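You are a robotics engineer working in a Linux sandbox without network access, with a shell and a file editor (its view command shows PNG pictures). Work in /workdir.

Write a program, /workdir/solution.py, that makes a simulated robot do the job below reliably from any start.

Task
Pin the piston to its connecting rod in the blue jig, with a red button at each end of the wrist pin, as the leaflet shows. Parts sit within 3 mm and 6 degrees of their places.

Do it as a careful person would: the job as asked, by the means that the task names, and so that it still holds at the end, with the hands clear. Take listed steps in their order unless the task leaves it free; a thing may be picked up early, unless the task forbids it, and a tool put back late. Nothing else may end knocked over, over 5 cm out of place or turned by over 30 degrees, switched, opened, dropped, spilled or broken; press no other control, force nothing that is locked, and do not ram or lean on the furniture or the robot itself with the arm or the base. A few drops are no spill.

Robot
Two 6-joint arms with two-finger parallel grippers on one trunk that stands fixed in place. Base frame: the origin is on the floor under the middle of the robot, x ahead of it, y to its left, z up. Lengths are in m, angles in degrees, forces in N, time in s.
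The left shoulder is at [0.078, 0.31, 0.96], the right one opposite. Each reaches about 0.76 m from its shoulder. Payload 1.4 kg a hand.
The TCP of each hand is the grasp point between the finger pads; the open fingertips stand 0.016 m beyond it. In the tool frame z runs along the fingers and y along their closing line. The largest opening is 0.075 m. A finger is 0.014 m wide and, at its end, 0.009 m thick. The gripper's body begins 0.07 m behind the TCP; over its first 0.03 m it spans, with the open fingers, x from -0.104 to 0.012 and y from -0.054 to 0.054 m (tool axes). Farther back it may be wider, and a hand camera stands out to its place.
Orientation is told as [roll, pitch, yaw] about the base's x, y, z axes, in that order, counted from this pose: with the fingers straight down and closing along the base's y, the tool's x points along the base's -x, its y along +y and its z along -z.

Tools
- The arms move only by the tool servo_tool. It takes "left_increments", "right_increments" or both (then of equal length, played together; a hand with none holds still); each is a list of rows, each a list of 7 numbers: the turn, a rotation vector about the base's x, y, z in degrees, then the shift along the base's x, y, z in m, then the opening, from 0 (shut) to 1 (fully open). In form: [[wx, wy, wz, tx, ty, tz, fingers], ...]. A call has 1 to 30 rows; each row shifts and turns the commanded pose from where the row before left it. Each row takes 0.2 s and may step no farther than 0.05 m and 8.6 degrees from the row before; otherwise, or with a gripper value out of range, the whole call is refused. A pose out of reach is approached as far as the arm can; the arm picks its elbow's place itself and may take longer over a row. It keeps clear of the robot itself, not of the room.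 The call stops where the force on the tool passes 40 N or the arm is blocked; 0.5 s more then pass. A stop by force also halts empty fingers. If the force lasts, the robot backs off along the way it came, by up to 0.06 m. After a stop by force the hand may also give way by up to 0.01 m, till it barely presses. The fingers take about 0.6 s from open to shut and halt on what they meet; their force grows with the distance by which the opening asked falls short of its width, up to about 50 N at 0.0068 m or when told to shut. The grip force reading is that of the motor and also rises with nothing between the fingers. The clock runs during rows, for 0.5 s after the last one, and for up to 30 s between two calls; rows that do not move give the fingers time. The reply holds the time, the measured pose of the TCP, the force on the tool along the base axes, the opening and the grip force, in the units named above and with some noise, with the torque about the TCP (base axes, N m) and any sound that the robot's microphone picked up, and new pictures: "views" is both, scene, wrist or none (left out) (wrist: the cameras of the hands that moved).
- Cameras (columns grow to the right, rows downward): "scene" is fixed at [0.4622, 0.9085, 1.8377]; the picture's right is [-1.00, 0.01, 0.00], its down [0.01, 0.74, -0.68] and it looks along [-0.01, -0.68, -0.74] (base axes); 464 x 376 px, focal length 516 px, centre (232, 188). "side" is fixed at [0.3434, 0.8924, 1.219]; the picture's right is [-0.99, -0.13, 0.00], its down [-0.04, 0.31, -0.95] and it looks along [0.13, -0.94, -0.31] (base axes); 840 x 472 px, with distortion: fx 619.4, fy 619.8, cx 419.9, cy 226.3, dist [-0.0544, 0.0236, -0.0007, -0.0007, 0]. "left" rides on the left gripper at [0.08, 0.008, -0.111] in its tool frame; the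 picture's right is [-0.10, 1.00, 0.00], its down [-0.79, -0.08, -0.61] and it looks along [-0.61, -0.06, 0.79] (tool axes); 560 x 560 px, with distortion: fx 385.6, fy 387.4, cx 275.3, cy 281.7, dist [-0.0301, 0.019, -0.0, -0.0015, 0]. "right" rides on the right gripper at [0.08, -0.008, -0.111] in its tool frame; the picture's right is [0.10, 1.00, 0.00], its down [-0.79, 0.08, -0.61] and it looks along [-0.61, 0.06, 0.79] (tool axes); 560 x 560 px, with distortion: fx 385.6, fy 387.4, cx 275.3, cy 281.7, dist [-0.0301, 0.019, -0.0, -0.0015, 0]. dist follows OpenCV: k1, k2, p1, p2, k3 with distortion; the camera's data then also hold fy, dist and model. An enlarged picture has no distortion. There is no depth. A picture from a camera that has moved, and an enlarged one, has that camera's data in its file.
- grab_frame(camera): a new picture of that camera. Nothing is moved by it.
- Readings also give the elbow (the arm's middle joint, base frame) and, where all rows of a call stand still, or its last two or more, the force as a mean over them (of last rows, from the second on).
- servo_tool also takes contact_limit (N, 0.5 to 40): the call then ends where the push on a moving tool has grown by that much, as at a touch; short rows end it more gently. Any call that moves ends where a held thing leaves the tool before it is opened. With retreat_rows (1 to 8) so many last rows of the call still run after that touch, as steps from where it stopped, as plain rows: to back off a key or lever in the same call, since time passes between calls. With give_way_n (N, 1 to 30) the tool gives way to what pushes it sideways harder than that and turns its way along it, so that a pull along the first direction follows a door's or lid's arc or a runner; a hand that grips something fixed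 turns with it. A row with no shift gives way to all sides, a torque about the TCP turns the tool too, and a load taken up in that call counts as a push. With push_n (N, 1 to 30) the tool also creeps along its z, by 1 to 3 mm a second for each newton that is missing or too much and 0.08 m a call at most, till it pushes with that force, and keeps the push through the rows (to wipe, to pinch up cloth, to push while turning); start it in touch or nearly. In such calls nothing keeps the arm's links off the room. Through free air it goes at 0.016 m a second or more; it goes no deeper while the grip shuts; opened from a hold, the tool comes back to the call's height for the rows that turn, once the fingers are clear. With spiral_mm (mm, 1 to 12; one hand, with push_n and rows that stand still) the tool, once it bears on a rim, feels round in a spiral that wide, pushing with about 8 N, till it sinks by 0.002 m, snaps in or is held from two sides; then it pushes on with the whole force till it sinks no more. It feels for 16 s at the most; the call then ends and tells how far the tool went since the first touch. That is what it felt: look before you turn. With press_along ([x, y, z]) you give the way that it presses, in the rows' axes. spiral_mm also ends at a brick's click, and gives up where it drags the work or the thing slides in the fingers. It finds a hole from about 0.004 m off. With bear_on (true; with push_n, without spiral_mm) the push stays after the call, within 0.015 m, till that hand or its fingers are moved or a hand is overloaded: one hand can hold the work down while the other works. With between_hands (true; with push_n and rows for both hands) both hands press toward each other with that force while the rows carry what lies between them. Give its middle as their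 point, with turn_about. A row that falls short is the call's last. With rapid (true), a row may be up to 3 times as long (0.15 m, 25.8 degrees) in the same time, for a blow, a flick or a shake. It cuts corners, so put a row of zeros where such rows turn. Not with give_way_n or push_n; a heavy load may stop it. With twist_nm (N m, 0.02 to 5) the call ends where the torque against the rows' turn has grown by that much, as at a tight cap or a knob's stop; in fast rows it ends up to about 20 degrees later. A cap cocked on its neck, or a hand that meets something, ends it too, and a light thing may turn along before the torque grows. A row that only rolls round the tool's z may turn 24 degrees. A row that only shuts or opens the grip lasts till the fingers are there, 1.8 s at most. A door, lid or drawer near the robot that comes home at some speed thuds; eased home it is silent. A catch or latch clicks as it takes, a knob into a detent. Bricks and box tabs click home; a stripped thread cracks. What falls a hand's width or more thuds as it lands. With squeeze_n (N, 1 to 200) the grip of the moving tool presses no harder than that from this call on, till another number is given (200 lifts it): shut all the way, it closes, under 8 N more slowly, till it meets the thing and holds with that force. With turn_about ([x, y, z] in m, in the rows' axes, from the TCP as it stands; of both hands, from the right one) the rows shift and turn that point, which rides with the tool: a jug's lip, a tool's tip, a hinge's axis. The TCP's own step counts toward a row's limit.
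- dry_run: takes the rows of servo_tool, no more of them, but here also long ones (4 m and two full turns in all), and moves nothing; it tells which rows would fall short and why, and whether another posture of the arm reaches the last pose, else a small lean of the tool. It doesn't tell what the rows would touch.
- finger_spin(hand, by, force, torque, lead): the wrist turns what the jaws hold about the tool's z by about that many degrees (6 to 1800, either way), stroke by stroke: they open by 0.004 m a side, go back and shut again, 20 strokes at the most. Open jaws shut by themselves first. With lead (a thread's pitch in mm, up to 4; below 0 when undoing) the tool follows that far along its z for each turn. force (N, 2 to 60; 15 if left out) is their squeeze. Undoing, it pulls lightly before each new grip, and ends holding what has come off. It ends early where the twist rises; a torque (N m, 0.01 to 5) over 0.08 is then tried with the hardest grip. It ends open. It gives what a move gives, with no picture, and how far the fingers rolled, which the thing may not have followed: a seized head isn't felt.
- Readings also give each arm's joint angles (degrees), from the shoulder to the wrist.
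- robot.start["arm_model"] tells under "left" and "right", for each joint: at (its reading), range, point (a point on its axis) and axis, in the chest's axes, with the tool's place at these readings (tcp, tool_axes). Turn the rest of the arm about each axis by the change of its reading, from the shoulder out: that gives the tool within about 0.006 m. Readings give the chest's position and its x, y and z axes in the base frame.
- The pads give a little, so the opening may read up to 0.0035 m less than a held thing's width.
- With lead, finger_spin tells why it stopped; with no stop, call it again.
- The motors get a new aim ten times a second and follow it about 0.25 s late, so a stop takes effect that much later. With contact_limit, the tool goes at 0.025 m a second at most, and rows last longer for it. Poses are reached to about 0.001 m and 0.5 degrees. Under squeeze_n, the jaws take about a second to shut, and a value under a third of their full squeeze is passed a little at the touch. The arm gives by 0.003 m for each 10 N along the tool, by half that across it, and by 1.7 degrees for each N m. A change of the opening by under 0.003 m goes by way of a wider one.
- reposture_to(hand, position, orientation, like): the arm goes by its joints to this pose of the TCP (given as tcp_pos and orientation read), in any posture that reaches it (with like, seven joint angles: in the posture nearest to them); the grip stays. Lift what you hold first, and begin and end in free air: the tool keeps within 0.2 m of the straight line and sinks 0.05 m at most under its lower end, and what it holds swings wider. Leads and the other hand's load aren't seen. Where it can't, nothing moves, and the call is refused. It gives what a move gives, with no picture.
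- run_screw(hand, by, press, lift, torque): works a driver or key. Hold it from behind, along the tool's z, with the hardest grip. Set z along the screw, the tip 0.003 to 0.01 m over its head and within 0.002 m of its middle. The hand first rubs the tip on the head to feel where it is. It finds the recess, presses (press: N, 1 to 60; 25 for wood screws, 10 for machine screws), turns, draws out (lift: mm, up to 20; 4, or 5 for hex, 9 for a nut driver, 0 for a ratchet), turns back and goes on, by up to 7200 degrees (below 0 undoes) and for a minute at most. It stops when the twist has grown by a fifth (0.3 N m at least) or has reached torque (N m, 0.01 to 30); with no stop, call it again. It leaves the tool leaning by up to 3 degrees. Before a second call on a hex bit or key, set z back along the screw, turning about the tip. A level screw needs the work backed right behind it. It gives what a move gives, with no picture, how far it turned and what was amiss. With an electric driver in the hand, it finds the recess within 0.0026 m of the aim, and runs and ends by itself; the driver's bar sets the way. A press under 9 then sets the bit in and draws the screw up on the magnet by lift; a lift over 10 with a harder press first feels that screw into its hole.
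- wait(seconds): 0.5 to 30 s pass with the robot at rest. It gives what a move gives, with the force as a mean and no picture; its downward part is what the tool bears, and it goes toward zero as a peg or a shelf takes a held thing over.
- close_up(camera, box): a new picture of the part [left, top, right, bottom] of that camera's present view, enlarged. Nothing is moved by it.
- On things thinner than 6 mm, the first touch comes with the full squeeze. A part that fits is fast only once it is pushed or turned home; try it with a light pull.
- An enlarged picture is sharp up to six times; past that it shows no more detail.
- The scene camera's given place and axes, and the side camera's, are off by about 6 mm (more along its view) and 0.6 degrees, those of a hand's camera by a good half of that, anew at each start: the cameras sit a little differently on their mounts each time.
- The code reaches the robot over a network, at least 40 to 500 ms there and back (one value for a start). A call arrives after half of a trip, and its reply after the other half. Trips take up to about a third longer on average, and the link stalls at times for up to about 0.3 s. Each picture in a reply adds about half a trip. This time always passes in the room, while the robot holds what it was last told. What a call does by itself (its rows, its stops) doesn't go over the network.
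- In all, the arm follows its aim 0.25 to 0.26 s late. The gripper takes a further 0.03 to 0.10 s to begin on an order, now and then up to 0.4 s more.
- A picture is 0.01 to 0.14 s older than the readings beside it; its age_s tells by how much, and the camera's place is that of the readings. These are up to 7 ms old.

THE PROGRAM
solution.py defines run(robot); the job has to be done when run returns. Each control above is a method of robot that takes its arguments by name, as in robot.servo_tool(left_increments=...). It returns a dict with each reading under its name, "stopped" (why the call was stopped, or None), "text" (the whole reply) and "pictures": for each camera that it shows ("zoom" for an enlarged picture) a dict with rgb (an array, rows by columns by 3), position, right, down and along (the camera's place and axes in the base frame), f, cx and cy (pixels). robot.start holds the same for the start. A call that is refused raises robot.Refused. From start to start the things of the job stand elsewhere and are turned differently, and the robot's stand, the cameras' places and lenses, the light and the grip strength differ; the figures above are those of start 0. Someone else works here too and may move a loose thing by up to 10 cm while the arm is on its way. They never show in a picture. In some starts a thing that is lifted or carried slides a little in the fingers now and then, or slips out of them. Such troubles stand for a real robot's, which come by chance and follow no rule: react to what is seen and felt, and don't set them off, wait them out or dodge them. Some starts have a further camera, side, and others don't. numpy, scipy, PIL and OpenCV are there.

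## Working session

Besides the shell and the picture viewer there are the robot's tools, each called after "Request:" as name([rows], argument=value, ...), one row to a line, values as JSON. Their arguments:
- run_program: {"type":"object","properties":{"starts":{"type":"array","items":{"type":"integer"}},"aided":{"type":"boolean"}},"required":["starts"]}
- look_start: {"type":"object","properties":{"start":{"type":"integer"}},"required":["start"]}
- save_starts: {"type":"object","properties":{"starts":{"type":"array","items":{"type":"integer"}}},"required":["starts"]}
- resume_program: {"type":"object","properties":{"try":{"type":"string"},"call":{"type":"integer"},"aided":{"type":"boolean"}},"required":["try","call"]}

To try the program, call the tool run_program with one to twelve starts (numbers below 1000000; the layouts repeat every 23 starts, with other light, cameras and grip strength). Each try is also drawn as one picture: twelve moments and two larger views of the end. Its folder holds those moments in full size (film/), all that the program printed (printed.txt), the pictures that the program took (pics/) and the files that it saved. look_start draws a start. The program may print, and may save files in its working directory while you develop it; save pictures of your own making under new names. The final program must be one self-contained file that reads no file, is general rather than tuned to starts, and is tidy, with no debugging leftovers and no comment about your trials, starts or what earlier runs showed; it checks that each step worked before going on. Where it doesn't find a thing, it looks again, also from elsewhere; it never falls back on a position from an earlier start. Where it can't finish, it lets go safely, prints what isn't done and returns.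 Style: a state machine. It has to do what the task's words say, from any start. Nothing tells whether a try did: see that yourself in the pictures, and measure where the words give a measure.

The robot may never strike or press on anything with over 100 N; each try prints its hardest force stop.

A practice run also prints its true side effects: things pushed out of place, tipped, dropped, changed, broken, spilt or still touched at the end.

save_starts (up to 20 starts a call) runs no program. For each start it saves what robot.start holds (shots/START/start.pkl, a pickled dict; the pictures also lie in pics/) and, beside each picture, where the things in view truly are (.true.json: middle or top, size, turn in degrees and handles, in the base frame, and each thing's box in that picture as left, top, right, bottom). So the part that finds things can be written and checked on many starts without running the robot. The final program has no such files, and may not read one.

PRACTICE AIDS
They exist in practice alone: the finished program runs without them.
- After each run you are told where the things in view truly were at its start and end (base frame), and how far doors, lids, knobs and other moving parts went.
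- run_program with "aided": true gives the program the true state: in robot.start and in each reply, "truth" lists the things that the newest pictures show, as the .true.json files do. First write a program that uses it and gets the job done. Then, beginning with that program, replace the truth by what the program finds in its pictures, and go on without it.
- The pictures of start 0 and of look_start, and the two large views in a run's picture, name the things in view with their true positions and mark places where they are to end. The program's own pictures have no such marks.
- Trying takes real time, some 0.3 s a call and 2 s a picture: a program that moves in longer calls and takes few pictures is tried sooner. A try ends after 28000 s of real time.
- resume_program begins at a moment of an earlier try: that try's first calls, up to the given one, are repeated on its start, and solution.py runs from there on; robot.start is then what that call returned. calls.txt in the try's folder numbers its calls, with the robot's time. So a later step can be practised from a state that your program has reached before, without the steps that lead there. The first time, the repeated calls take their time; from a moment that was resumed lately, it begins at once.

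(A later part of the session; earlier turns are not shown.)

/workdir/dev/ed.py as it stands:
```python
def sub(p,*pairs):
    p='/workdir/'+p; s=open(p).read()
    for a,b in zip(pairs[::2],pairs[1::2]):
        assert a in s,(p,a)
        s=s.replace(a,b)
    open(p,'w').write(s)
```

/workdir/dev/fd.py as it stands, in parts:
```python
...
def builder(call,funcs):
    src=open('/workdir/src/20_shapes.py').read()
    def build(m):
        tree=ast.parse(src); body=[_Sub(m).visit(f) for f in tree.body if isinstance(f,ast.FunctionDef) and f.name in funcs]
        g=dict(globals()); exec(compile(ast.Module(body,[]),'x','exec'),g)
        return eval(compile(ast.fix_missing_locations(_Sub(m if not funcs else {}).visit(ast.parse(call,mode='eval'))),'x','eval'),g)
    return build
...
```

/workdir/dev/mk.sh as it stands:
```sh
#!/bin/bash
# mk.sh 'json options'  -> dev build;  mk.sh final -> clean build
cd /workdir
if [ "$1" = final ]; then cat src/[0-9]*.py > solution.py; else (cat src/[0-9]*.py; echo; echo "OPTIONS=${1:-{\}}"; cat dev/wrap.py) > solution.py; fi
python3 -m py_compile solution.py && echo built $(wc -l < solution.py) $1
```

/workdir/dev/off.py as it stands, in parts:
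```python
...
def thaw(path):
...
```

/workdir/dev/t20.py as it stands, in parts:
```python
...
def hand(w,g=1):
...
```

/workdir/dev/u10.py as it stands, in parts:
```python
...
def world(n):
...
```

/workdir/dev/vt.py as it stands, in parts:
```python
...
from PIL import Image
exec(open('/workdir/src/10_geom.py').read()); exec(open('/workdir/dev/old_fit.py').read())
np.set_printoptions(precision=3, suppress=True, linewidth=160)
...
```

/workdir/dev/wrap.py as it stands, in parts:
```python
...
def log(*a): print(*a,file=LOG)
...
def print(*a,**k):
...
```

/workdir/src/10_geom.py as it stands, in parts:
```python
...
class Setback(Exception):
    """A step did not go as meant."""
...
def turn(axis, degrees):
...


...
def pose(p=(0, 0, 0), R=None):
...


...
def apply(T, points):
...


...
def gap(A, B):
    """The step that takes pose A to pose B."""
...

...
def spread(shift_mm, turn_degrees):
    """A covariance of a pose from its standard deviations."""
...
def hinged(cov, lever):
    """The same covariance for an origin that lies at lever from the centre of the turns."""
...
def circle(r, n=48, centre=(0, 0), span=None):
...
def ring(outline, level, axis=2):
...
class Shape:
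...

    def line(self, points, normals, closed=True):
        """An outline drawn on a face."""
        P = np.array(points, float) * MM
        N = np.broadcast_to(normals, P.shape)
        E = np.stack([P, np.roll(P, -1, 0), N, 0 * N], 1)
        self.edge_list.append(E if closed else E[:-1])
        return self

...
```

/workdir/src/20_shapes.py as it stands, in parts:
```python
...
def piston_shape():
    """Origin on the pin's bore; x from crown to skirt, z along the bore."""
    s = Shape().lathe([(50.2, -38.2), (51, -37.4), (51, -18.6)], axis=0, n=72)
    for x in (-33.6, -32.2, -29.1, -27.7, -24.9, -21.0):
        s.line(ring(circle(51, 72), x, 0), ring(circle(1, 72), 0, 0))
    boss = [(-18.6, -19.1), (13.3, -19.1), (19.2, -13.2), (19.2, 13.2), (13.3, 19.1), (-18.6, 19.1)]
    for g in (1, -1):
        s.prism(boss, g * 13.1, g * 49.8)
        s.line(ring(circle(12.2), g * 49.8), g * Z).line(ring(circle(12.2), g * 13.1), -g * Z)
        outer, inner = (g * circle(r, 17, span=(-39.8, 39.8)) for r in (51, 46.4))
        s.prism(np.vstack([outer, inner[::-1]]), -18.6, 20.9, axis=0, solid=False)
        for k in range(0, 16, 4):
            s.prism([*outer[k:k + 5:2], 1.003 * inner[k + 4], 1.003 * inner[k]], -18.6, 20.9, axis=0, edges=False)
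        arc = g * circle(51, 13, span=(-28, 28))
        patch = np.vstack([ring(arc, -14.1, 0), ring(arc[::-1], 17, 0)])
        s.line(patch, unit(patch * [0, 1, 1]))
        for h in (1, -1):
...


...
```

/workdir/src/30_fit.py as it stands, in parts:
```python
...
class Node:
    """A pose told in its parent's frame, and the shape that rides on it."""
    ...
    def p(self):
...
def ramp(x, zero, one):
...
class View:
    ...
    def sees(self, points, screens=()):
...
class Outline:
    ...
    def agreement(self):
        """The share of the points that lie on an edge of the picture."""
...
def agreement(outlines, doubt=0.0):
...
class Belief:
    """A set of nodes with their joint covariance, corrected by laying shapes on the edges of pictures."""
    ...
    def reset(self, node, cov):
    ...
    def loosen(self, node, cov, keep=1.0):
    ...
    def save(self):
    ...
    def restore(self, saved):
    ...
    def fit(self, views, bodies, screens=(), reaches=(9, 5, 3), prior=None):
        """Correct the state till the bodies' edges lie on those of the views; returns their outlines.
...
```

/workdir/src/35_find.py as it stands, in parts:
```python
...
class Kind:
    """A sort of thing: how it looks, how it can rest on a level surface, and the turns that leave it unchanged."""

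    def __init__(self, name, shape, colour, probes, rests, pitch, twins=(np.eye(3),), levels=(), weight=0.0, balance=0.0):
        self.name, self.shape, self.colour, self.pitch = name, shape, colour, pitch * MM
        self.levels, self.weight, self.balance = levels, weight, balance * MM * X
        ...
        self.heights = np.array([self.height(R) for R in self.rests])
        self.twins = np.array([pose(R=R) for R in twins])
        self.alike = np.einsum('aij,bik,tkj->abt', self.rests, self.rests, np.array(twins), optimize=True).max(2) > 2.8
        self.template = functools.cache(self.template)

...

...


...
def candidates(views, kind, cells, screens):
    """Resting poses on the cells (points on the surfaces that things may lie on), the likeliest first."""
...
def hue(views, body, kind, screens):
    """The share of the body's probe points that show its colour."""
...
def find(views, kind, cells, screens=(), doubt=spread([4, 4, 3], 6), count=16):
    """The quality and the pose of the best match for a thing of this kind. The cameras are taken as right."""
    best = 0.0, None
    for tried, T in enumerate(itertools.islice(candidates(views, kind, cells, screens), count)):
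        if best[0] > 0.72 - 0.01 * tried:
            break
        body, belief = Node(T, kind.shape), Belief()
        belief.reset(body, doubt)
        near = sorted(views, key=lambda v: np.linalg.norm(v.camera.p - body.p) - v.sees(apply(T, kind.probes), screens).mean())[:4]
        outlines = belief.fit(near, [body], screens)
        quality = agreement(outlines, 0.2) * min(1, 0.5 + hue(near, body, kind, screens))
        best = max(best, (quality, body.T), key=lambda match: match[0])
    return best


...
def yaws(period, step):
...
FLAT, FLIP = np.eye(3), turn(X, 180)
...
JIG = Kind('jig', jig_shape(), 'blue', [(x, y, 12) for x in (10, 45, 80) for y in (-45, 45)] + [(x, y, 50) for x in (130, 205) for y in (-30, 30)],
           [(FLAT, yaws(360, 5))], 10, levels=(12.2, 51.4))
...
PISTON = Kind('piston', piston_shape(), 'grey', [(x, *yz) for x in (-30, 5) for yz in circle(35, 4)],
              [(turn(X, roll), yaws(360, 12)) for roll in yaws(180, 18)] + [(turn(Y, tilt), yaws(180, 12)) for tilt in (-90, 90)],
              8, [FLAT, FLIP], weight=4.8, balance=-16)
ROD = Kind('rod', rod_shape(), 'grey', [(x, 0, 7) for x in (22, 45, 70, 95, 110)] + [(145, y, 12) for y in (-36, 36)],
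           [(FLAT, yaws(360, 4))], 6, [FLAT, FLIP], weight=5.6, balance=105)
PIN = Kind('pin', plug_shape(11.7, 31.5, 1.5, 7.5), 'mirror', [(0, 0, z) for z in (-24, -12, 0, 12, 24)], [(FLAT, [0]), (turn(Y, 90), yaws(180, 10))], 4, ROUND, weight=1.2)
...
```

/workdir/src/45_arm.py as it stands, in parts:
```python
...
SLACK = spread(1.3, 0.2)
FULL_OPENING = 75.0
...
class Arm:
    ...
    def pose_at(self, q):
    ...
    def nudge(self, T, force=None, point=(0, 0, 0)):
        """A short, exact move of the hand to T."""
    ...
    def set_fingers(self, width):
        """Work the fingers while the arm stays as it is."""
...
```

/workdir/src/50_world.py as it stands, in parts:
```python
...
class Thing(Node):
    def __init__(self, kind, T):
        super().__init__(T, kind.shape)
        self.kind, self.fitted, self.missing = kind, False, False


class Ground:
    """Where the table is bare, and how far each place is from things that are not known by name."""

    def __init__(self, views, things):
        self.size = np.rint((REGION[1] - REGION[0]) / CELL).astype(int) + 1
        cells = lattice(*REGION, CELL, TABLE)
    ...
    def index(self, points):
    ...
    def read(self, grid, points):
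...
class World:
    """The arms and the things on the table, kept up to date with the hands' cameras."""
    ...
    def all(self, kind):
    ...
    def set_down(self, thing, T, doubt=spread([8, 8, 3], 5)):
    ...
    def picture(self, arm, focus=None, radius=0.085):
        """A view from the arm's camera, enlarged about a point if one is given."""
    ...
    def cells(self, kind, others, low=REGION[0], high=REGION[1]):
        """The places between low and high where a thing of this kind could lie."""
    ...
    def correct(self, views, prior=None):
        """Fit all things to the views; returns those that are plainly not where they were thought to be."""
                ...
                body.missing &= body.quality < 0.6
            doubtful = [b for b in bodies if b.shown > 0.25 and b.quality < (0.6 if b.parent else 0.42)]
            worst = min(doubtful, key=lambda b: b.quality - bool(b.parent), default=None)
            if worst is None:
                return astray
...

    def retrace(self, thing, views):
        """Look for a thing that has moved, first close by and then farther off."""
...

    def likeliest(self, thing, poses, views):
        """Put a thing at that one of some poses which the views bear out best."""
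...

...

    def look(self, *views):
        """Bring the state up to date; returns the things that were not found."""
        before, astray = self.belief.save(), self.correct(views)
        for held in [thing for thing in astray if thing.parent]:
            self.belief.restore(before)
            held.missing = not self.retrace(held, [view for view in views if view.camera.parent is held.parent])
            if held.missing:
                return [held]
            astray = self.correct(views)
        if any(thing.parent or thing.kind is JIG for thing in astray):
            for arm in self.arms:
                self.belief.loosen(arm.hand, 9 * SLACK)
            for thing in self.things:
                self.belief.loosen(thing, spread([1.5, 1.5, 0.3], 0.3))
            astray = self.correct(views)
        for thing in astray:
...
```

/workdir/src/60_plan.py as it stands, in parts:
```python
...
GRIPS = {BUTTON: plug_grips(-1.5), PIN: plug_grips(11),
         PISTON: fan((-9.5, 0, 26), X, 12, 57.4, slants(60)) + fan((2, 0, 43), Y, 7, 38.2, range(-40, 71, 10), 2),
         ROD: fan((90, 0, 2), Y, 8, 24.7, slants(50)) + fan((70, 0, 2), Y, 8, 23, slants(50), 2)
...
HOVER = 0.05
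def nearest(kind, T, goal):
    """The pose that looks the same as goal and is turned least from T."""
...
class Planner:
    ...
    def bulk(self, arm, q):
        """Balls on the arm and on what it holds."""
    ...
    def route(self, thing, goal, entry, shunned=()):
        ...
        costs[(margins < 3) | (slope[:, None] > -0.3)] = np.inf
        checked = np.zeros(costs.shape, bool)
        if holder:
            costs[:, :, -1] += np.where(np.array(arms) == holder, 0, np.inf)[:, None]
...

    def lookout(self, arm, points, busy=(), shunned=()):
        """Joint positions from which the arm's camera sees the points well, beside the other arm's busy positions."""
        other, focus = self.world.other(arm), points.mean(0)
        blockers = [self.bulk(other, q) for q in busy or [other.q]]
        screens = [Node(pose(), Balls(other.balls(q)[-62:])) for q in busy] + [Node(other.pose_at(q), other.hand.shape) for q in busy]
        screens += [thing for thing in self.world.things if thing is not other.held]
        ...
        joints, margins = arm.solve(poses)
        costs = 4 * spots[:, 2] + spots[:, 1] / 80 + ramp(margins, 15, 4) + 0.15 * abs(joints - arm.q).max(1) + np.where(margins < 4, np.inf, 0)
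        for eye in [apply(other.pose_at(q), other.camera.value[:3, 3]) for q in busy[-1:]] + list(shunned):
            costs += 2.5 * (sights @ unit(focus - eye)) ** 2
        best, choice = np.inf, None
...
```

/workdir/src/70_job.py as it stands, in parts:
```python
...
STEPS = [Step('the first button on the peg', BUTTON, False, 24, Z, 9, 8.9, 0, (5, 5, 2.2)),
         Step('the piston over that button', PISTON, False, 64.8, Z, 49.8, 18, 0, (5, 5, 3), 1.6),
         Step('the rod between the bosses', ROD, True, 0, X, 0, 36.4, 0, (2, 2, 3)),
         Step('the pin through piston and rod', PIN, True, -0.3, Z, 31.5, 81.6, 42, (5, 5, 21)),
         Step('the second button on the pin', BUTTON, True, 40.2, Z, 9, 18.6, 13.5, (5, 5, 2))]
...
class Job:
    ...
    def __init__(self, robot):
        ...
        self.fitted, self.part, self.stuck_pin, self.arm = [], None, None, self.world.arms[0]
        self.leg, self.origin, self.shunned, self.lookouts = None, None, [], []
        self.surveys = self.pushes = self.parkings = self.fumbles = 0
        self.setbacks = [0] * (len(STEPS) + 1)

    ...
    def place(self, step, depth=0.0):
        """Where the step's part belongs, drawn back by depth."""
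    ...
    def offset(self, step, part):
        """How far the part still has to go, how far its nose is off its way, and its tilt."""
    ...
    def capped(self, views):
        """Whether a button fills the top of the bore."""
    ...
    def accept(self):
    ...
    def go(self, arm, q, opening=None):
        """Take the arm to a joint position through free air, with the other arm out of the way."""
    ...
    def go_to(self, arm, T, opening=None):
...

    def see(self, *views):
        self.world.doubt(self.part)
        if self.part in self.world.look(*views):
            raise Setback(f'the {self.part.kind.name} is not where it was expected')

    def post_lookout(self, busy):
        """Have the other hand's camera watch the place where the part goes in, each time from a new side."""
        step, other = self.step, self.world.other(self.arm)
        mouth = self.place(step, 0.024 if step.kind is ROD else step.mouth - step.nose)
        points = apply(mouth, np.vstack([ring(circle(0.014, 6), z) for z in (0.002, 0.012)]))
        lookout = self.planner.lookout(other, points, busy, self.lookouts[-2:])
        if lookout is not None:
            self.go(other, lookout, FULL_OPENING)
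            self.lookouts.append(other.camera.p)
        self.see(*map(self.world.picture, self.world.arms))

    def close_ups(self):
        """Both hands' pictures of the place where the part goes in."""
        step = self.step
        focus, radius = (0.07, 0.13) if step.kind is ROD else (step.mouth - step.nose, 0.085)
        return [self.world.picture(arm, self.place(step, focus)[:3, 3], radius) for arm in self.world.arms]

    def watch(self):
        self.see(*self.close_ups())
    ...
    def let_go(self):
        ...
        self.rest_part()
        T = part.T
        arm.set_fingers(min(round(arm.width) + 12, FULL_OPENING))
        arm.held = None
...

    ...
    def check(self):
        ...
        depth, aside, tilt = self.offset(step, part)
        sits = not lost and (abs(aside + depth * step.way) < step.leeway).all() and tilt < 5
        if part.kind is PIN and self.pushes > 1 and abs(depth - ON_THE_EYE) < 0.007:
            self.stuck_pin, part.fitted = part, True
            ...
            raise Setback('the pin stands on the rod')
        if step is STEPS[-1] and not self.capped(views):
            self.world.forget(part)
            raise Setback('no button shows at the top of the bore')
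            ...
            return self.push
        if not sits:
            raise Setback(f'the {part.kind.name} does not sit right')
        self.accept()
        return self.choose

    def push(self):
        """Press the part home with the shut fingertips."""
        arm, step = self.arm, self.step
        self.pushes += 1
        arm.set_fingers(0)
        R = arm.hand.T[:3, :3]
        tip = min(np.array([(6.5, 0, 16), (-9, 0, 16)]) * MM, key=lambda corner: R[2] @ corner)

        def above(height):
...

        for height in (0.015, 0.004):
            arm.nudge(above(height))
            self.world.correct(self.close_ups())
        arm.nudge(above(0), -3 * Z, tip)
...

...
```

```bash
cd /workdir; cp -r src dev/src_037; cat > /tmp/e1.py <<'EOF'
import sys; sys.path.insert(0,'dev')
from ed import sub
sub('src/10_geom.py',
'''    def line(self, points, normals, closed=True):
        """An outline drawn on a face."""''','''    def line(self, points, normals, every=1):
        """An outline drawn on a face; one that tells little is matched only at every so many of its pieces."""''',
'''        E = np.stack([P, np.roll(P, -1, 0), N, 0 * N], 1)
        self.edge_list.append(E if closed else E[:-1])
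''','''        self.edge_list.append(np.stack([P, np.roll(P, -1, 0), N, 0 * N], 1)[::every])
''')
sub('src/20_shapes.py','ring(circle(1, 72), 0, 0))','ring(circle(1, 72), 0, 0), every=4)')
sub('src/35_find.py',
'''    """A sort of thing: how it looks, how it can rest on a level surface, and the turns that leave it unchanged."""

    def __init__(self, name, shape, colour, probes, rests, pitch, twins=(np.eye(3),), levels=(), weight=0.0, balance=0.0):
''','''    """A sort of thing: how it looks and how it can rest on a level surface.

    Twins are the turns that leave it unchanged, lookalikes those that leave much of its outline unchanged."""

    def __init__(self, name, shape, colour, probes, rests, pitch, twins=(np.eye(3),), lookalikes=(), levels=(), weight=0.0, balance=0.0):
''',
'''        self.twins = np.array([pose(R=R) for R in twins])
''','''        self.twins, self.lookalikes = np.array([pose(R=R) for R in twins]), [pose(R=R) for R in lookalikes]
''',
'''    best = 0.0, None
    for tried, T in enumerate(itertools.islice(candidates(views, kind, cells, screens), count)):
        if best[0] > 0.72 - 0.01 * tried:
            break
        body, belief = Node(T, kind.shape), Belief()
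        belief.reset(body, doubt)
        near = sorted(views, key=lambda v: np.linalg.norm(v.camera.p - body.p) - v.sees(apply(T, kind.probes), screens).mean())[:4]
        outlines = belief.fit(near, [body], screens)
        quality = agreement(outlines, 0.2) * min(1, 0.5 + hue(near, body, kind, screens))
        best = max(best, (quality, body.T), key=lambda match: match[0])
    return best
''','''    def match(T):
        body, belief = Node(T, kind.shape), Belief()
        belief.reset(body, doubt)
        near = sorted(views, key=lambda v: np.linalg.norm(v.camera.p - body.p) - v.sees(apply(T, kind.probes), screens).mean())[:4]
        outlines = belief.fit(near, [body], screens)
        return agreement(outlines, 0.2) * min(1, 0.5 + hue(near, body, kind, screens)), body.T

    best = 0.0, None
    for tried, T in enumerate(itertools.islice(candidates(views, kind, cells, screens), count)):
        if best[0] > 0.72 - 0.01 * tried:
            break
        best = max(best, match(T), key=lambda found: found[0])
    others = [match(best[1] @ other) for other in kind.lookalikes if 0.3 < best[0] < 0.68]
    return max([best] + others, key=lambda found: found[0])
''',
'8, [FLAT, FLIP], weight=4.8','8, [FLAT, FLIP], [turn(X, roll) for roll in yaws(180, 20)[1:]], weight=4.8')
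sub('src/50_world.py',
'''        self.kind, self.fitted, self.missing = kind, False, False
''','''        self.kind, self.fitted, self.missing = kind, False, False
        self.shown = self.quality = 0.0

    @property
    def doubtful(self):
        """Whether the last views show enough of its place, and too little of it there."""
        return self.shown > 0.25 and self.quality < (0.66 if self.kind.lookalikes and not self.fitted else 0.6 if self.parent else 0.42)
''',
'''            doubtful = [b for b in bodies if b.shown > 0.25 and b.quality < (0.6 if b.parent else 0.42)]
            worst = min(doubtful, key=lambda b: b.quality - bool(b.parent), default=None)
''','''            worst = min((b for b in bodies if b.doubtful), key=lambda b: b.quality - bool(b.parent), default=None)
''')
s=open('src/50_world.py').read()
a=s.index('    def retrace('); b=s.index('    def likeliest(')
s=s[:a]+'''    def refit(self, thing, views):
        """Try the ways in which a thing may have shifted on the spot or in the fingers; tells whether one fits."""
        belief, before, T, tries = self.belief, self.belief.save(), thing.value, []
        doubt, slips = spread(4, 7), [pose()]
        if thing.parent:
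            down, doubt = -thing.parent.T[2, :3] * [1, 0, 1], hinged(spread([4, 0.5, 4], [2, 7, 2]), T[:3, 3])
            slips = [pose(slide * down, turn(Y, sag)) for sag in (0, 12, -12, 25, -25, 40, -40) for slide in (0, 0.009, 0.018)]
        guesses = [(T, 0 * doubt, 0.07)] + [(slip @ T, doubt, 0) for slip in slips]
        guesses += [(T @ other, doubt, 0) for other in thing.kind.lookalikes if not thing.fitted]
        for thing.value, doubt, head_start in guesses:
            belief.loosen(thing, doubt)
            quality = agreement(belief.fit(views, [thing], self.things), 0.05) + head_start
            tries.append((quality * (thing.kind is PIN or hue(views, thing, thing.kind, ()) > 0.4), belief.save()))
            belief.restore(before)
            if tries[-1][0] > 0.72:
                break
        quality, state = max(tries, key=lambda t: t[0])
        belief.restore(state if quality > 0.53 else before)
        return quality > 0.53

    def retrace(self, thing, views):
        """Look for a thing that has moved, first close by and then farther off."""
        if self.refit(thing, views):
            return True
        if thing.parent or thing.fitted:
            return False
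        others = [t for t in self.things if t is not thing]
        quality, T = find(views, thing.kind, self.cells(thing.kind, others, thing.p[:2] - 0.13, thing.p[:2] + 0.13), others)
        if quality < 0.52:
            return False
        self.set_down(thing, T)
        self.belief.fit(views, [thing], self.things)
        return True

'''+s[b:]
a=s.index('    def look(')
s=s[:a]+'''    def look(self, *views):
        """Bring the state up to date; returns the things that were not found."""
        before, astray = self.belief.save(), self.correct(views)
        if any(thing.parent or thing.kind is JIG for thing in astray):
            self.belief.restore(before)
            for arm in self.arms:
                self.belief.loosen(arm.hand, 9 * SLACK)
            for thing in self.things:
                if not thing.parent:
                    self.belief.loosen(thing, spread([1.5, 1.5, 0.3], 0.3))
            astray = self.correct(views)
        for thing in astray:
            thing.missing = thing.kind is not JIG and not self.retrace(thing, views)
        return [thing for thing in astray if thing.missing]
'''
open('src/50_world.py','w').write(s)
EOF
python3 /tmp/e1.py; cat dev/u15.py; cat dev/x3.py; cat dev/off.py; ls runs/03[4-7]*/lk_* | awk -F/ '{print $2}' | uniq -c
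```

```text
exec(open('/workdir/dev/off.py').read())
# replay looks: u15.py RUN N...
ims=[]
for n in sys.argv[2:]:
    J,views=thaw(f'/workdir/runs/{sys.argv[1]}*/lk_{int(n):03d}.pkl'); W=J.world; t=time.time(); v0=J.part.value
    lost=W.look(*views)
    os_=[o for o in (Outline(v,J.part,W.things) for v in views) if len(o)>8]
    for o in os_: o.search(3*o.grain)
    print(n,f'{time.time()-t:.1f}s',[b.kind.name for b in lost],' '.join(f'{b.kind.name[:3]}{b.quality:.2f}/{b.shown:.1f}' for b in W.things if b.shown>0.05),f'part {agreement(os_):.2f}',gap(v0,J.part.value)*U6)
    ims+=[draw(v,W.things,W.things)[::-1,::-1] for v in views]
sheet(ims,3,size=520)
exec(open('/workdir/dev/off.py').read())
# replay two-view looks of a run and print offsets
for spec in sys.argv[1:]:
    run,a,b=spec.split(':')
    for f in sorted(glob.glob(f'/workdir/runs/{run}*/lk_*.pkl')):
        n=int(f[-7:-4])
        if not int(a)<=n<=int(b): continue
        J,views=thaw(f); W=J.world; t=time.time()
        if len(views)<2 or not J.arm.held: continue
        lost=W.look(*views); d,s,tl=J.offset(J.step,J.part)
        print(run,n,f'{time.time()-t:.1f}s',J.part.kind.name,[b.kind.name for b in lost],f'q {J.part.quality:.2f} depth {d*1e3:.1f} aside {(s*1e3).round(1)} tilt {tl:.1f}')
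exec(open('/workdir/dev/v.py').read())
cv2.setNumThreads(1)
KINDS={k.name:k for k in (JIG,CRADLE,STRIP,PISTON,ROD,PIN,BUTTON)}
class Fake:
    n=0; truth=[]
    def __init__(s,st=None): s.start=st
    def grab_frame(s,camera): return s.rep
class Un(pickle.Unpickler):
    def persistent_load(s,p):
        return {'robot':lambda:s.robot,'kind':lambda n:KINDS[n],'shape':lambda n:KINDS[n].shape,'class':lambda n:globals()[n],'fwd':lambda:None,'step':lambda i:STEPS[i]}[p[0]](*p[1:])
def thaw(path):
    path=glob.glob(path)[0]
    u=Un(open(path,'rb')); u.robot=Fake(pickle.load(open((glob.glob(os.path.dirname(path)+'/start.pkl')+['/workdir/dev/start.pkl'])[0],'rb'))); o,state,n=u.load()
    job,views=o if isinstance(o,tuple) else (o,[])
    for a in job.world.arms:
        a.joints.forward=functools.lru_cache(maxsize=32)(a.chain.forward)
    for nd in job.world.belief.nodes+[x for v in views for x in [v.camera,*v.screens]]:
        for c in nd.chain():
            if isinstance(c,Joints): c.forward=c.owner.forward
    for v in views: v.rgb=cv2.imdecode(v.rgb,1); v.unexplained=np.ones(v.rgb.shape[:2],np.float32)
    fresh=Job(u.robot)
    for k,v in fresh.__dict__.items(): job.__dict__.setdefault(k,v)
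    for k,v in fresh.world.__dict__.items(): job.world.__dict__.setdefault(k,v)
    return job,views
def survey_data(n,which=0):
    """world, views, truth for start n"""
    if n<104:
        st,shots,LL,RL=load(f'01[45]_start{n}'); R=Fake(st); W=World(R); views=[]
        for cam,qL,qR,rL,rR,rep in shots[-8:]:
            W.arms[0].read(rL); W.arms[1].read(rR); R.rep=rep; views.append(W.snapshot(W.arms[cam=='right']))
        tr=[t for s in shots for t in s[-1]['truth']]
    else:
        d=sorted(glob.glob(f'/workdir/runs/*_start{n}/sv_*.pkl'))[0].rsplit('/',1)[0]
        job,views=thaw(sorted(glob.glob(d+'/sv_*.pkl'))[which]); W=job.world
        tr=[t for _,ts in json.load(open(d+'/truth.json')) for t in ts]
    return W,views,list({(t['name'],tuple(np.round(t['centre'],2))):t for t in tr}.values())
def terr(b,truth):
    c=apply(b.T,[{PISTON:-0.0085,ROD:0.0835}.get(b.kind,0),0,0]); ts=[np.array(x['centre']) for x in truth if x['name'].endswith(b.kind.name)]
    return min((c-x for x in ts),key=np.linalg.norm)*1e3 if ts else None
def save_stage(W,views,truth,name):
    pickle.dump(([(b.kind.name,b.T) for b in W.things],[(cv2.imencode('.png',v.rgb)[1],v.f,v.centre,v.tint,v.camera.T,[(s.T,s.shape.centres,s.shape.radii) if isinstance(s.shape,Balls) else (s.T,) for s in v.screens]) for v in views],truth),open(f'/workdir/dev/sv/{name}.pkl','wb'))
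ST=None
def load_stage(name):
    global ST
    ST=ST or pickle.load(open('/workdir/dev/start.pkl','rb'))
    th,vs,truth=pickle.load(open(f'/workdir/dev/sv/{name}.pkl','rb')); W=World(Fake(ST))
    for k,T in th: W.add(KINDS[k],T)
    views=[View({'rgb':cv2.imdecode(im,1),'f':f,'cx':c[0]+.5,'cy':c[1]+.5},Node(T),[Node(s[0],Balls(np.c_[s[1],s[2]]) if len(s)>1 else hand_shape(75.0)) for s in sc],tint) for im,f,c,tint,T,sc in vs]
    return W,views,truth
     67 034_start119
     38 034_start124
     46 034_start132
     48 034_start137
     21 036_start138
     26 036_start140
     40 036_start143
     20 036_start144
      4 036_start150
     24 036_start154
```

```bash
cd /workdir; cat > /tmp/e2.py <<'EOF'
import sys; sys.path.insert(0,'dev')
from ed import sub
sub('src/50_world.py','''                if not thing.parent:
                    self.belief.loosen(thing, spread([1.5, 1.5, 0.3], 0.3))
            astray''','''                self.belief.loosen(thing, spread([1.5, 1.5, 0.3], 0.3))
            astray''')
sub('src/60_plan.py',
'range(-40, 71, 10), 2),','range(-40, 71, 10), 4),',
'''        checked = np.zeros(costs.shape, bool)
''','''        if kind is ROD:  # its eye is hard to place when the hand's camera looks along it from behind
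            costs[1] += 15 * (hands[..., 0, 2] < -0.57)
        checked = np.zeros(costs.shape, bool)
''',
'''    def lookout(self, arm, points, busy=(), shunned=()):
        """Joint positions from which the arm's camera sees the points well, beside the other arm's busy positions."""
        other, focus = self.world.other(arm), points.mean(0)
        blockers = [self.bulk(other, q) for q in busy or [other.q]]
''','''    def lookout(self, arm, points, busy, shunned, best_dip):
        """Joint positions from which the arm's camera sees the points well, beside the other arm's busy positions."""
        other, focus = self.world.other(arm), points.mean(0)
        blockers = [self.bulk(other, q) for q in busy]
''',
'''        costs = 4 * spots[:, 2] + spots[:, 1] / 80 + ramp(margins, 15, 4) + 0.15 * abs(joints - arm.q).max(1) + np.where(margins < 4, np.inf, 0)
        for eye in [apply(other.pose_at(q), other.camera.value[:3, 3]) for q in busy[-1:]] + list(shunned):
''','''        costs = 4 * spots[:, 2] + abs(spots[:, 1] - best_dip) / 80 + ramp(margins, 15, 4) + 0.15 * abs(joints - arm.q).max(1)
        costs[margins < 4] = np.inf
        for eye in [apply(other.pose_at(busy[-1]), other.camera.value[:3, 3]), *shunned]:
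''')
sub('src/70_job.py',
'''        self.leg, self.origin, self.shunned, self.lookouts = None, None, [], []
        self.surveys = self.pushes = self.parkings = self.fumbles = 0
''','''        self.leg = self.taken_at = self.left_at = None
        self.shunned, self.lookouts, self.reviewed = [], [], False
        self.surveys = self.pushes = self.parkings = self.fumbles = 0
''',
'self.origin','self.taken_at',
'''    def see(self, *views):
        self.world.doubt(self.part)
        if self.part in self.world.look(*views):
            raise Setback(f'the {self.part.kind.name} is not where it was expected')

    def post_lookout(self, busy):
        """Have the other hand's camera watch the place where the part goes in, each time from a new side."""
        step, other = self.step, self.world.other(self.arm)
        mouth = self.place(step, 0.024 if step.kind is ROD else step.mouth - step.nose)
        points = apply(mouth, np.vstack([ring(circle(0.014, 6), z) for z in (0.002, 0.012)]))
        lookout = self.planner.lookout(other, points, busy, self.lookouts[-2:])
        if lookout is not None:
            self.go(other, lookout, FULL_OPENING)
            self.lookouts.append(other.camera.p)
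        self.see(*map(self.world.picture, self.world.arms))
''','''    def see(self, *views):
        part, before = self.part, self.part.value
        self.world.doubt(part)
        if part in self.world.look(*views):
            raise Setback(f'the {part.kind.name} is not where it was expected')
        if part.parent and np.linalg.norm(gap(before, nearest(part.kind, before, part.value))[3:]) > np.radians(18):
            raise Setback(f'the {part.kind.name} has turned in the fingers')

    def post(self, arm, busy):
        """Aim a free hand's camera at the place where the part goes in, each time from a new side."""
        step = self.step
        depth, dip = (0.024, 58) if step.kind is ROD else (step.mouth - step.nose, 22)
        points = apply(self.place(step, depth), np.vstack([ring(circle(0.014, 6), z) for z in (0.002, 0.012)]))
        lookout = self.planner.lookout(arm, points, busy, self.lookouts[-2:], dip)
        if lookout is not None:
            self.go(arm, lookout, FULL_OPENING)
            self.lookouts.append(arm.camera.p)

    def post_lookout(self, busy):
        """Have the other hand watch while the working arm goes through its busy positions."""
        self.post(self.world.other(self.arm), busy)
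        self.see(*map(self.world.picture, self.world.arms))
''',
'''        T = part.T
        arm.set_fingers(min''','''        T, self.left_at, self.reviewed = part.T, arm.hand.T, False
        arm.set_fingers(min''',
'''        sits = not lost and (abs(aside + depth * step.way) < step.leeway).all() and tilt < 5
        if part.kind is PIN''','''        leeway = step.leeway * (1 + 0.25 * self.setbacks[len(self.fitted)] * (step.kind is ROD))
        absent = step is STEPS[-1] and not self.capped(views)
        sits = not (lost or absent) and (abs(aside + depth * step.way) < leeway).all() and tilt < 5
        if not (sits or self.reviewed) and (self.pushes or absent or not step.release):
            return self.review
        if part.kind is PIN''',
'''        if step is STEPS[-1] and not self.capped(views):
''','''        if absent:
''',
'''        if not sits:
            raise Setback(f'the {part.kind.name} does not sit right')
        self.accept()
        return self.choose

    def push(self):
        """Press the part home with the shut fingertips."""
        arm, step = self.arm, self.step
        self.pushes += 1
        arm.set_fingers(0)
        R = arm.hand.T[:3, :3]
''','''        if sits:
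            self.accept()
            return self.choose
        if step is STEPS[-1]:
            return self.finish
        self.shunned.append((self.arm, self.left_at))
        raise Setback(f'the {part.kind.name} does not sit right')

    def review(self):
        """Look at a part that seems amiss from another side before doing anything about it."""
        self.reviewed = True
        self.post(self.arm, [self.world.other(self.arm).q])
        self.world.correct([self.world.picture(self.arm)])
        return self.check

    def push(self):
        """Press the part home with the shut fingertips."""
        arm, step, R = self.arm, self.step, self.left_at[:3, :3]
''',
'''        for height in (0.015, 0.004):
            arm.nudge(above(height))
''','''        if self.reviewed:
            self.go_to(arm, above(HOVER))
        self.pushes, self.reviewed = self.pushes + 1, False
        arm.set_fingers(0)
        for height in (0.015, 0.004):
            arm.nudge(above(height))
''')
EOF
python3 /tmp/e2.py; dev/mk.sh '{"setbacks":6,"minutes":100}'; cat dev/v.py | head -30
cat > dev/y1.py <<'EOF'
exec(open('/workdir/dev/off.py').read())
import re
# replay all looks of runs; compare with log
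for run in sys.argv[1:]:
    d=glob.glob(f'/workdir/runs/{run}*')[0]; old={}; cur=None
    for l in open(d+'/log.txt'):
        m=re.match(r'  look #(\d+)',l)
        if m: cur=int(m[1]); old[cur]=l.strip().split(' err')[0]
        elif l.startswith('    offset') and cur: old[cur]+=' ||'+l.strip()[6:]; cur=None
        elif l.startswith('  move'): cur=None
    for f in sorted(glob.glob(d+'/lk_*.pkl')):
        n=int(f[-7:-4])
        try: J,views=thaw(f)
        except Exception as e: print(n,'bad'); continue
        W=J.world; t=time.time(); calls=[]
        rf=World.refit
        def spy(s,thing,v): r=rf(s,thing,v); calls.append((thing.kind.name,r,round(thing.quality,2))); return r
        World.refit=spy; lost=W.look(*views); World.refit=rf
        dd,s,tl=J.offset(J.step,J.part)
        pq=[b.quality for b in W.things if b.kind is PISTON and not b.fitted and b.shown>0.25]
        print(run,n,len(views),f'{time.time()-t:.1f}s',J.part.kind.name,'H' if J.part.parent else '-',[b.kind.name for b in lost],calls,f'pq {pq[0]:.2f}' if pq else '',f'q {J.part.quality:.2f}',f'depth {dd*1e3:.1f} aside {(s*1e3).round(1)} tilt {tl:.1f} <<'+old.get(n,'').split('||')[-1] if '||' in old.get(n,'') else '',flush=True)
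EOF
export OMP_NUM_THREADS=1; (timeout 550 python3 dev/y1.py 034_start119 034_start124 036_start138 036_start140 036_start150 > /tmp/y1a.txt 2>&1 &  timeout 550 python3 dev/y1.py 034_start132 034_start137 036_start143 036_start144 036_start154 > /tmp/y1b.txt 2>&1; wait); cat /tmp/y1a.txt /tmp/y1b.txt | grep -E "\[\(|\['|Error|Trace"; cat /tmp/y1a.txt /tmp/y1b.txt | grep -oE "pq [0-9.]+" | sort | uniq -c
```

```text
built 2210 {"setbacks":6,"minutes":100}
import pickle, glob, json, sys, time, os
from PIL import Image
for _f in sorted(glob.glob('/workdir/src/[0-9]*.py')):
    exec(compile(open(_f).read(), _f, 'exec'))
np.set_printoptions(precision=3, suppress=True, linewidth=170)
U6=np.array([1e3,1e3,1e3,57.3,57.3,57.3])
def campose(pic):
    return pose(pic['position'],square_up(np.c_[pic['right'],pic['down'],pic['along']]))
def draw(view, bodies, screens=(), k=1.0, col=(0,255,0), crop=None, im=None):
    if im is None: im=cv2.resize(view.rgb,None,fx=k,fy=k,interpolation=cv2.INTER_CUBIC)
    for b in bodies:
        o=Outline(view,b,screens,1500)
        for u in (o.pixels+0.5)*k-0.5: im[int(round(u[1])),int(round(u[0]))]=col
    return im
def sheet(ims, cols, out='/workdir/pics/a.png', size=None):
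    if size: ims=[cv2.resize(i,None,fx=size/max(i.shape),fy=size/max(i.shape),interpolation=cv2.INTER_AREA) for i in ims]
    w=max(i.shape[1] for i in ims); h=max(i.shape[0] for i in ims)
    W=np.zeros((h*((len(ims)+cols-1)//cols),w*cols,3),np.uint8)
    for n,i in enumerate(ims): W[h*(n//cols):h*(n//cols)+i.shape[0],w*(n%cols):w*(n%cols)+i.shape[1]]=i
    Image.fromarray(W).save(out)
def grid(view, k=1.6, step=50):
    im=cv2.resize(view.rgb,None,fx=k,fy=k,interpolation=cv2.INTER_CUBIC)
    for u in range(0,view.size[0],step):
        for v in range(0,view.size[1],step): cv2.drawMarker(im,(int(u*k),int(v*k)),(255,255,0),0,5)
        cv2.putText(im,str(u),(int(u*k),12),0,0.4,(255,255,0))
    for v in range(0,view.size[1],step): cv2.putText(im,str(v),(0,int(v*k)),0,0.4,(255,255,0))
    return im
def ortho(view, T, x0,x1,y0,y1,z,res=0.25):
    xs,ys=np.meshgrid(np.arange(x0,x1,res),np.arange(y1,y0,-res))
    im=view.sample(view.rgb,view.project(apply(T,np.stack([xs,ys,0*xs+z],-1)*MM))).copy()
034_start119 42 1 0.8s button - [] [('strip', True, 0.36)]  q 0.78 
034_start119 104 2 7.1s piston H [] [('piston', True, 0.39)] pq 0.39 q 0.39 
034_start119 106 2 6.5s piston H [] [('piston', True, 0.52)] pq 0.52 q 0.52 depth 44.7 aside [-1.2  6.7  0. ] tilt 2.0 << depth 60.0 (mouth 18) aside [-0.2  5.5  0. ] tilt 0.9
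034_start119 109 1 4.2s piston H [] [('piston', True, 0.43), ('button', True, 0.36)] pq 0.43 q 0.43 
034_start119 114 2 7.0s piston H [] [('piston', True, 0.45)] pq 0.45 q 0.45 
034_start119 119 1 3.8s piston H ['button'] [('piston', True, 0.48), ('button', False, 0.3)] pq 0.48 q 0.48 
034_start119 124 2 3.9s piston H [] [('piston', True, 0.62)] pq 0.62 q 0.62 
034_start119 131 2 2.3s piston H [] [('piston', True, 0.44)] pq 0.44 q 0.44 depth 22.7 aside [ 3.7 -0.2  0. ] tilt 7.9 << depth 26.1 (mouth 18) aside [ 2.5 -2.5  0. ] tilt 1.6
034_start119 134 2 2.7s piston H [] [('piston', True, 0.49)] pq 0.49 q 0.49 depth 22.5 aside [0.  1.4 0. ] tilt 5.1 << depth 28.0 (mouth 18) aside [-0.3 -0.8  0. ] tilt 0.6
034_start119 137 2 7.8s piston H [] [('piston', True, 0.45)] pq 0.45 q 0.45 depth 18.8 aside [1.1 2.4 0. ] tilt 4.5 << depth 23.2 (mouth 18) aside [ 0.9 -1.2  0. ] tilt 2.3
034_start119 155 2 2.8s piston H [] [('piston', True, 0.51)] pq 0.51 q 0.51 depth 21.9 aside [ 0.3 13.1  0. ] tilt 12.4 << depth 19.7 (mouth 18) aside [0.7 2.8 0. ] tilt 0.4
034_start119 161 2 2.6s piston H [] [('piston', True, 0.59)] pq 0.59 q 0.59 depth 24.7 aside [0.5 9.3 0. ] tilt 11.9 << depth 22.6 (mouth 18) aside [ 0.6 -1.   0. ] tilt 0.2
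034_start119 164 2 2.3s piston H [] [('piston', True, 0.6)] pq 0.60 q 0.60 depth 25.9 aside [-0.2 11.2  0. ] tilt 12.2 << depth 24.0 (mouth 18) aside [0.1 1.  0. ] tilt 0.3
034_start119 173 2 2.3s piston H [] [('piston', True, 0.53)] pq 0.53 q 0.53 depth 21.9 aside [-0.3 11.1  0. ] tilt 12.4 << depth 19.8 (mouth 18) aside [0.1 1.  0. ] tilt 0.4
034_start119 185 2 2.2s piston H [] [('piston', True, 0.6)] pq 0.60 q 0.60 depth 22.0 aside [ 0.5 12.4  0. ] tilt 12.6 << depth 20.1 (mouth 18) aside [0.6 2.3 0. ] tilt 0.6
034_start119 194 2 2.2s piston H [] [('piston', True, 0.59)] pq 0.59 q 0.59 depth 21.3 aside [0.4 7.7 0. ] tilt 11.9 << depth 18.7 (mouth 18) aside [ 1.1 -4.   0. ] tilt 0.5
034_start124 42 1 1.5s button - [] [('piston', True, 0.62)] pq 0.62 q 0.84 
036_start140 42 1 2.0s button - [] [('button', False, 0.17)]  q 0.17 
034_start137 167 2 1.3s rod H [] [('pin', True, 0.4)]  q 0.75 depth 40.3 aside [ 0.  -0.6  0.5] tilt 0.4 << depth 40.4 (mouth 36) aside [ 0.  -0.6  0.5] tilt 0.3
      1 pq 0.39
      1 pq 0.43
      1 pq 0.44
      2 pq 0.45
      1 pq 0.48
      1 pq 0.49
      1 pq 0.51
      1 pq 0.52
      1 pq 0.53
      2 pq 0.59
      2 pq 0.60
      2 pq 0.62
      2 pq 0.71
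      8 pq 0.72
      2 pq 0.73
      5 pq 0.74
      7 pq 0.75
      9 pq 0.76
      7 pq 0.77
      6 pq 0.78
     12 pq 0.79
     15 pq 0.80
      1 pq 0.81
      2 pq 0.82
```

```bash
cd /workdir; export OMP_NUM_THREADS=1; grep -E "^==|>>|!!|TEXT|LOST|route" runs/034_start119/log.txt | sed -E 's/ err \[.*//' | head -50; grep "^034_start119" /tmp/y1a.txt | head -40; timeout 300 python3 dev/u15.py 034_start119 104 131 155
```

```text
== survey #0 t=0 cpu=2 step 0
== choose #38 t=140 cpu=93 step 0
== fetch #38 t=140 cpu=93 step 0
  route 3.5s l w23 (0.48 0.10 lean 39 to -2)->(0.60 0.07 lean 35 to -15)
== carry #48 t=209 cpu=98 step 0
  route 1.8s l w22 (0.49 0.10 lean 37 to -1)->(0.60 0.07 lean 36 to -30)
== present #49 t=209 cpu=100 step 0
== enter #61 t=252 cpu=106 step 0
== lower #73 t=274 cpu=110 step 0
== check #79 t=292 cpu=111 step 0
== choose #81 t=292 cpu=113 step 1
== fetch #81 t=292 cpu=113 step 1
  route 2.0s l w57 (0.46 0.27 lean 29 to 96)->(0.60 0.08 lean 30 to -0)
== carry #93 t=347 cpu=118 step 1
  route 1.9s l w56 (0.45 0.28 lean 30 to 99)->(0.60 0.08 lean 30 to -0)
== present #94 t=347 cpu=121 step 1
  look #106 4.0s jig0.79/0.3 pis0.38/0.8 but0.63/1.6 LOST ['piston']
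  >> Setback: the piston is not where it was expected.
== recover #106 t=403 cpu=130 step 1
== carry #108 t=416 cpu=130 step 1
  look #109 1.1s jig0.38/0.1 pis0.49/1.0 but0.32/0.6 LOST ['button']
  route 1.9s l w56 (0.60 0.08 lean 31 to -1)->(0.59 0.08 lean 28 to -3)
== present #109 t=416 cpu=133 step 1
  look #116 4.0s jig0.68/0.3 pis0.37/0.8 but0.54/1.7 LOST ['piston']
  >> Setback: the piston is not where it was expected.
== recover #116 t=432 cpu=140 step 1
== carry #118 t=445 cpu=140 step 1
  look #119 1.1s jig0.34/0.2 pis0.53/1.0 but0.20/0.8 LOST ['button']
  route 1.7s l w56 (0.59 0.08 lean 29 to -4)->(0.59 0.08 lean 29 to -4)
== present #119 t=445 cpu=143 step 1
== enter #134 t=495 cpu=149 step 1
  >> Setback: the piston did not find its way in.
== recover #194 t=614 cpu=175 step 1
== put_back #196 t=623 cpu=175 step 1
== survey #203 t=658 cpu=176 step 1
== choose #240 t=806 cpu=210 step 1
== fetch #240 t=806 cpu=210 step 1
  route 1.1s l w57 (0.45 0.27 lean 39 to 95)->(0.59 0.08 lean 40 to 1)
== carry #250 t=874 cpu=213 step 1
  route 1.1s l w57 (0.45 0.28 lean 39 to 97)->(0.59 0.08 lean 40 to 1)
== present #251 t=874 cpu=215 step 1
== enter #266 t=932 cpu=221 step 1
== lower #284 t=965 cpu=228 step 1
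== check #290 t=984 cpu=230 step 1
== choose #292 t=984 cpu=231 step 2
== fetch #292 t=984 cpu=231 step 2
  route 0.6s r w50 (0.35 -0.11 lean 30 to -64)->(0.55 -0.07 lean 30 to 1)
== carry #302 t=1024 cpu=234 step 2
  route 0.7s r w51 (0.35 -0.11 lean 30 to -65)->(0.55 -0.08 lean 30 to 1)
== present #303 t=1024 cpu=235 step 2
034_start119 42 1 0.8s button - [] [('strip', True, 0.36)]  q 0.78 
034_start119 44 1 0.3s button - [] []  q 0.00 
034_start119 46 1 0.3s button - [] []  q 0.00 
034_start119 49 1 0.3s button H [] []  q 0.75 
034_start119 56 2 0.8s button H [] [] pq 0.76 q 0.80 
034_start119 58 2 0.5s button H [] []  q 0.82 depth 48.9 aside [-2.7 -0.9  0. ] tilt 1.7 << depth 48.9 (mouth 9) aside [-2.6 -0.9  0. ] tilt 1.8
034_start119 61 2 0.6s button H [] []  q 0.79 depth 20.0 aside [-0.8  0.6  0. ] tilt 0.2 << depth 20.0 (mouth 9) aside [-0.8  0.6  0. ] tilt 0.3
034_start119 64 2 0.5s button H [] []  q 0.78 depth 13.1 aside [-0.2 -1.2  0. ] tilt 0.2 << depth 13.2 (mouth 9) aside [-0.2 -1.2  0. ] tilt 0.3
034_start119 67 2 0.5s button H [] []  q 0.79 depth 14.3 aside [0.8 1.  0. ] tilt 0.8 << depth 14.4 (mouth 9) aside [0.8 1.  0. ] tilt 0.7
034_start119 70 2 0.5s button H [] []  q 0.77 depth 14.1 aside [-0.1  0.9  0. ] tilt 0.6 << depth 14.1 (mouth 9) aside [-0.1  0.8  0. ] tilt 0.3
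034_start119 73 2 0.6s button H [] []  q 0.81 depth 3.3 aside [-0.2 -0.9  0. ] tilt 0.3 << depth 3.3 (mouth 9) aside [-0.2 -0.9  0. ] tilt 0.3
034_start119 76 2 0.5s button H [] []  q 0.82 depth -0.3 aside [ 0.5 -0.1  0. ] tilt 0.2 << depth -0.3 (mouth 9) aside [ 0.5 -0.2  0. ] tilt 0.2
034_start119 81 2 0.4s button - [] []  q 0.79 depth -0.5 aside [0.2 0.4 0. ] tilt 1.5 << depth -0.5 (mouth 9) aside [0.2 0.4 0. ] tilt 1.5
034_start119 87 1 0.2s piston - [] [] pq 0.74 q 0.74 
034_start119 89 1 0.3s piston - [] [] pq 0.75 q 0.75 
034_start119 91 1 0.2s piston - [] [] pq 0.75 q 0.75 
034_start119 94 1 0.2s piston H [] [] pq 0.74 q 0.74 
034_start119 104 2 7.1s piston H [] [('piston', True, 0.39)] pq 0.39 q 0.39 
034_start119 106 2 6.5s piston H [] [('piston', True, 0.52)] pq 0.52 q 0.52 depth 44.7 aside [-1.2  6.7  0. ] tilt 2.0 << depth 60.0 (mouth 18) aside [-0.2  5.5  0. ] tilt 0.9
034_start119 109 1 4.2s piston H [] [('piston', True, 0.43), ('button', True, 0.36)] pq 0.43 q 0.43 
034_start119 114 2 7.0s piston H [] [('piston', True, 0.45)] pq 0.45 q 0.45 
034_start119 119 1 3.8s piston H ['button'] [('piston', True, 0.48), ('button', False, 0.3)] pq 0.48 q 0.48 
034_start119 124 2 3.9s piston H [] [('piston', True, 0.62)] pq 0.62 q 0.62 
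034_start119 131 2 2.3s piston H [] [('piston', True, 0.44)] pq 0.44 q 0.44 depth 22.7 aside [ 3.7 -0.2  0. ] tilt 7.9 << depth 26.1 (mouth 18) aside [ 2.5 -2.5  0. ] tilt 1.6
034_start119 134 2 2.7s piston H [] [('piston', True, 0.49)] pq 0.49 q 0.49 depth 22.5 aside [0.  1.4 0. ] tilt 5.1 << depth 28.0 (mouth 18) aside [-0.3 -0.8  0. ] tilt 0.6
034_start119 137 2 7.8s piston H [] [('piston', True, 0.45)] pq 0.45 q 0.45 depth 18.8 aside [1.1 2.4 0. ] tilt 4.5 << depth 23.2 (mouth 18) aside [ 0.9 -1.2  0. ] tilt 2.3
034_start119 155 2 2.8s piston H [] [('piston', True, 0.51)] pq 0.51 q 0.51 depth 21.9 aside [ 0.3 13.1  0. ] tilt 12.4 << depth 19.7 (mouth 18) aside [0.7 2.8 0. ] tilt 0.4
034_start119 161 2 2.6s piston H [] [('piston', True, 0.59)] pq 0.59 q 0.59 depth 24.7 aside [0.5 9.3 0. ] tilt 11.9 << depth 22.6 (mouth 18) aside [ 0.6 -1.   0. ] tilt 0.2
034_start119 164 2 2.3s piston H [] [('piston', True, 0.6)] pq 0.60 q 0.60 depth 25.9 aside [-0.2 11.2  0. ] tilt 12.2 << depth 24.0 (mouth 18) aside [0.1 1.  0. ] tilt 0.3
034_start119 173 2 2.3s piston H [] [('piston', True, 0.53)] pq 0.53 q 0.53 depth 21.9 aside [-0.3 11.1  0. ] tilt 12.4 << depth 19.8 (mouth 18) aside [0.1 1.  0. ] tilt 0.4
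034_start119 185 2 2.2s piston H [] [('piston', True, 0.6)] pq 0.60 q 0.60 depth 22.0 aside [ 0.5 12.4  0. ] tilt 12.6 << depth 20.1 (mouth 18) aside [0.6 2.3 0. ] tilt 0.6
034_start119 194 2 2.2s piston H [] [('piston', True, 0.59)] pq 0.59 q 0.59 depth 21.3 aside [0.4 7.7 0. ] tilt 11.9 << depth 18.7 (mouth 18) aside [ 1.1 -4.   0. ] tilt 0.5
034_start119 244 1 0.2s piston - [] [] pq 0.77 q 0.77 
034_start119 246 1 0.2s piston - [] [] pq 0.76 q 0.76 
034_start119 248 1 0.2s piston - [] [] pq 0.76 q 0.76 
034_start119 251 1 0.2s piston H [] [] pq 0.76 q 0.76 
034_start119 261 2 0.8s piston H [] [] pq 0.74 q 0.74 
034_start119 263 2 0.5s piston H [] [] pq 0.77 q 0.77 depth 55.0 aside [-3.4 -1.5  0. ] tilt 1.1 << depth 55.0 (mouth 18) aside [-3.2 -1.5  0. ] tilt 1.0
034_start119 272 2 0.6s piston H [] [] pq 0.79 q 0.79 depth 24.4 aside [0.4 0.9 0. ] tilt 0.5 << depth 24.4 (mouth 18) aside [0.6 0.7 0. ] tilt 0.2
034_start119 275 2 0.6s piston H [] [] pq 0.79 q 0.79 depth 24.7 aside [0.  0.6 0. ] tilt 0.5 << depth 24.7 (mouth 18) aside [0.2 0.4 0. ] tilt 0.3
104 7.9s [] jig0.72/0.9 str0.78/1.0 rod0.72/0.2 pis0.39/1.8 cra0.74/1.0 but0.77/0.8 but0.64/1.5 pin0.77/1.0 part 0.73 [ 3.668  0.421 15.6   -0.53  -1.81  -0.176]
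131 2.5s [] jig0.80/0.3 pis0.44/1.6 but0.50/0.5 part 0.79 [ 2.65  -0.396  3.809  1.389 -9.421  1.083]
155 2.2s [] jig0.83/0.3 pis0.51/1.8 but0.83/0.5 part 0.78 [  0.173   0.721  -1.826  -0.36  -12.128   0.334]
```

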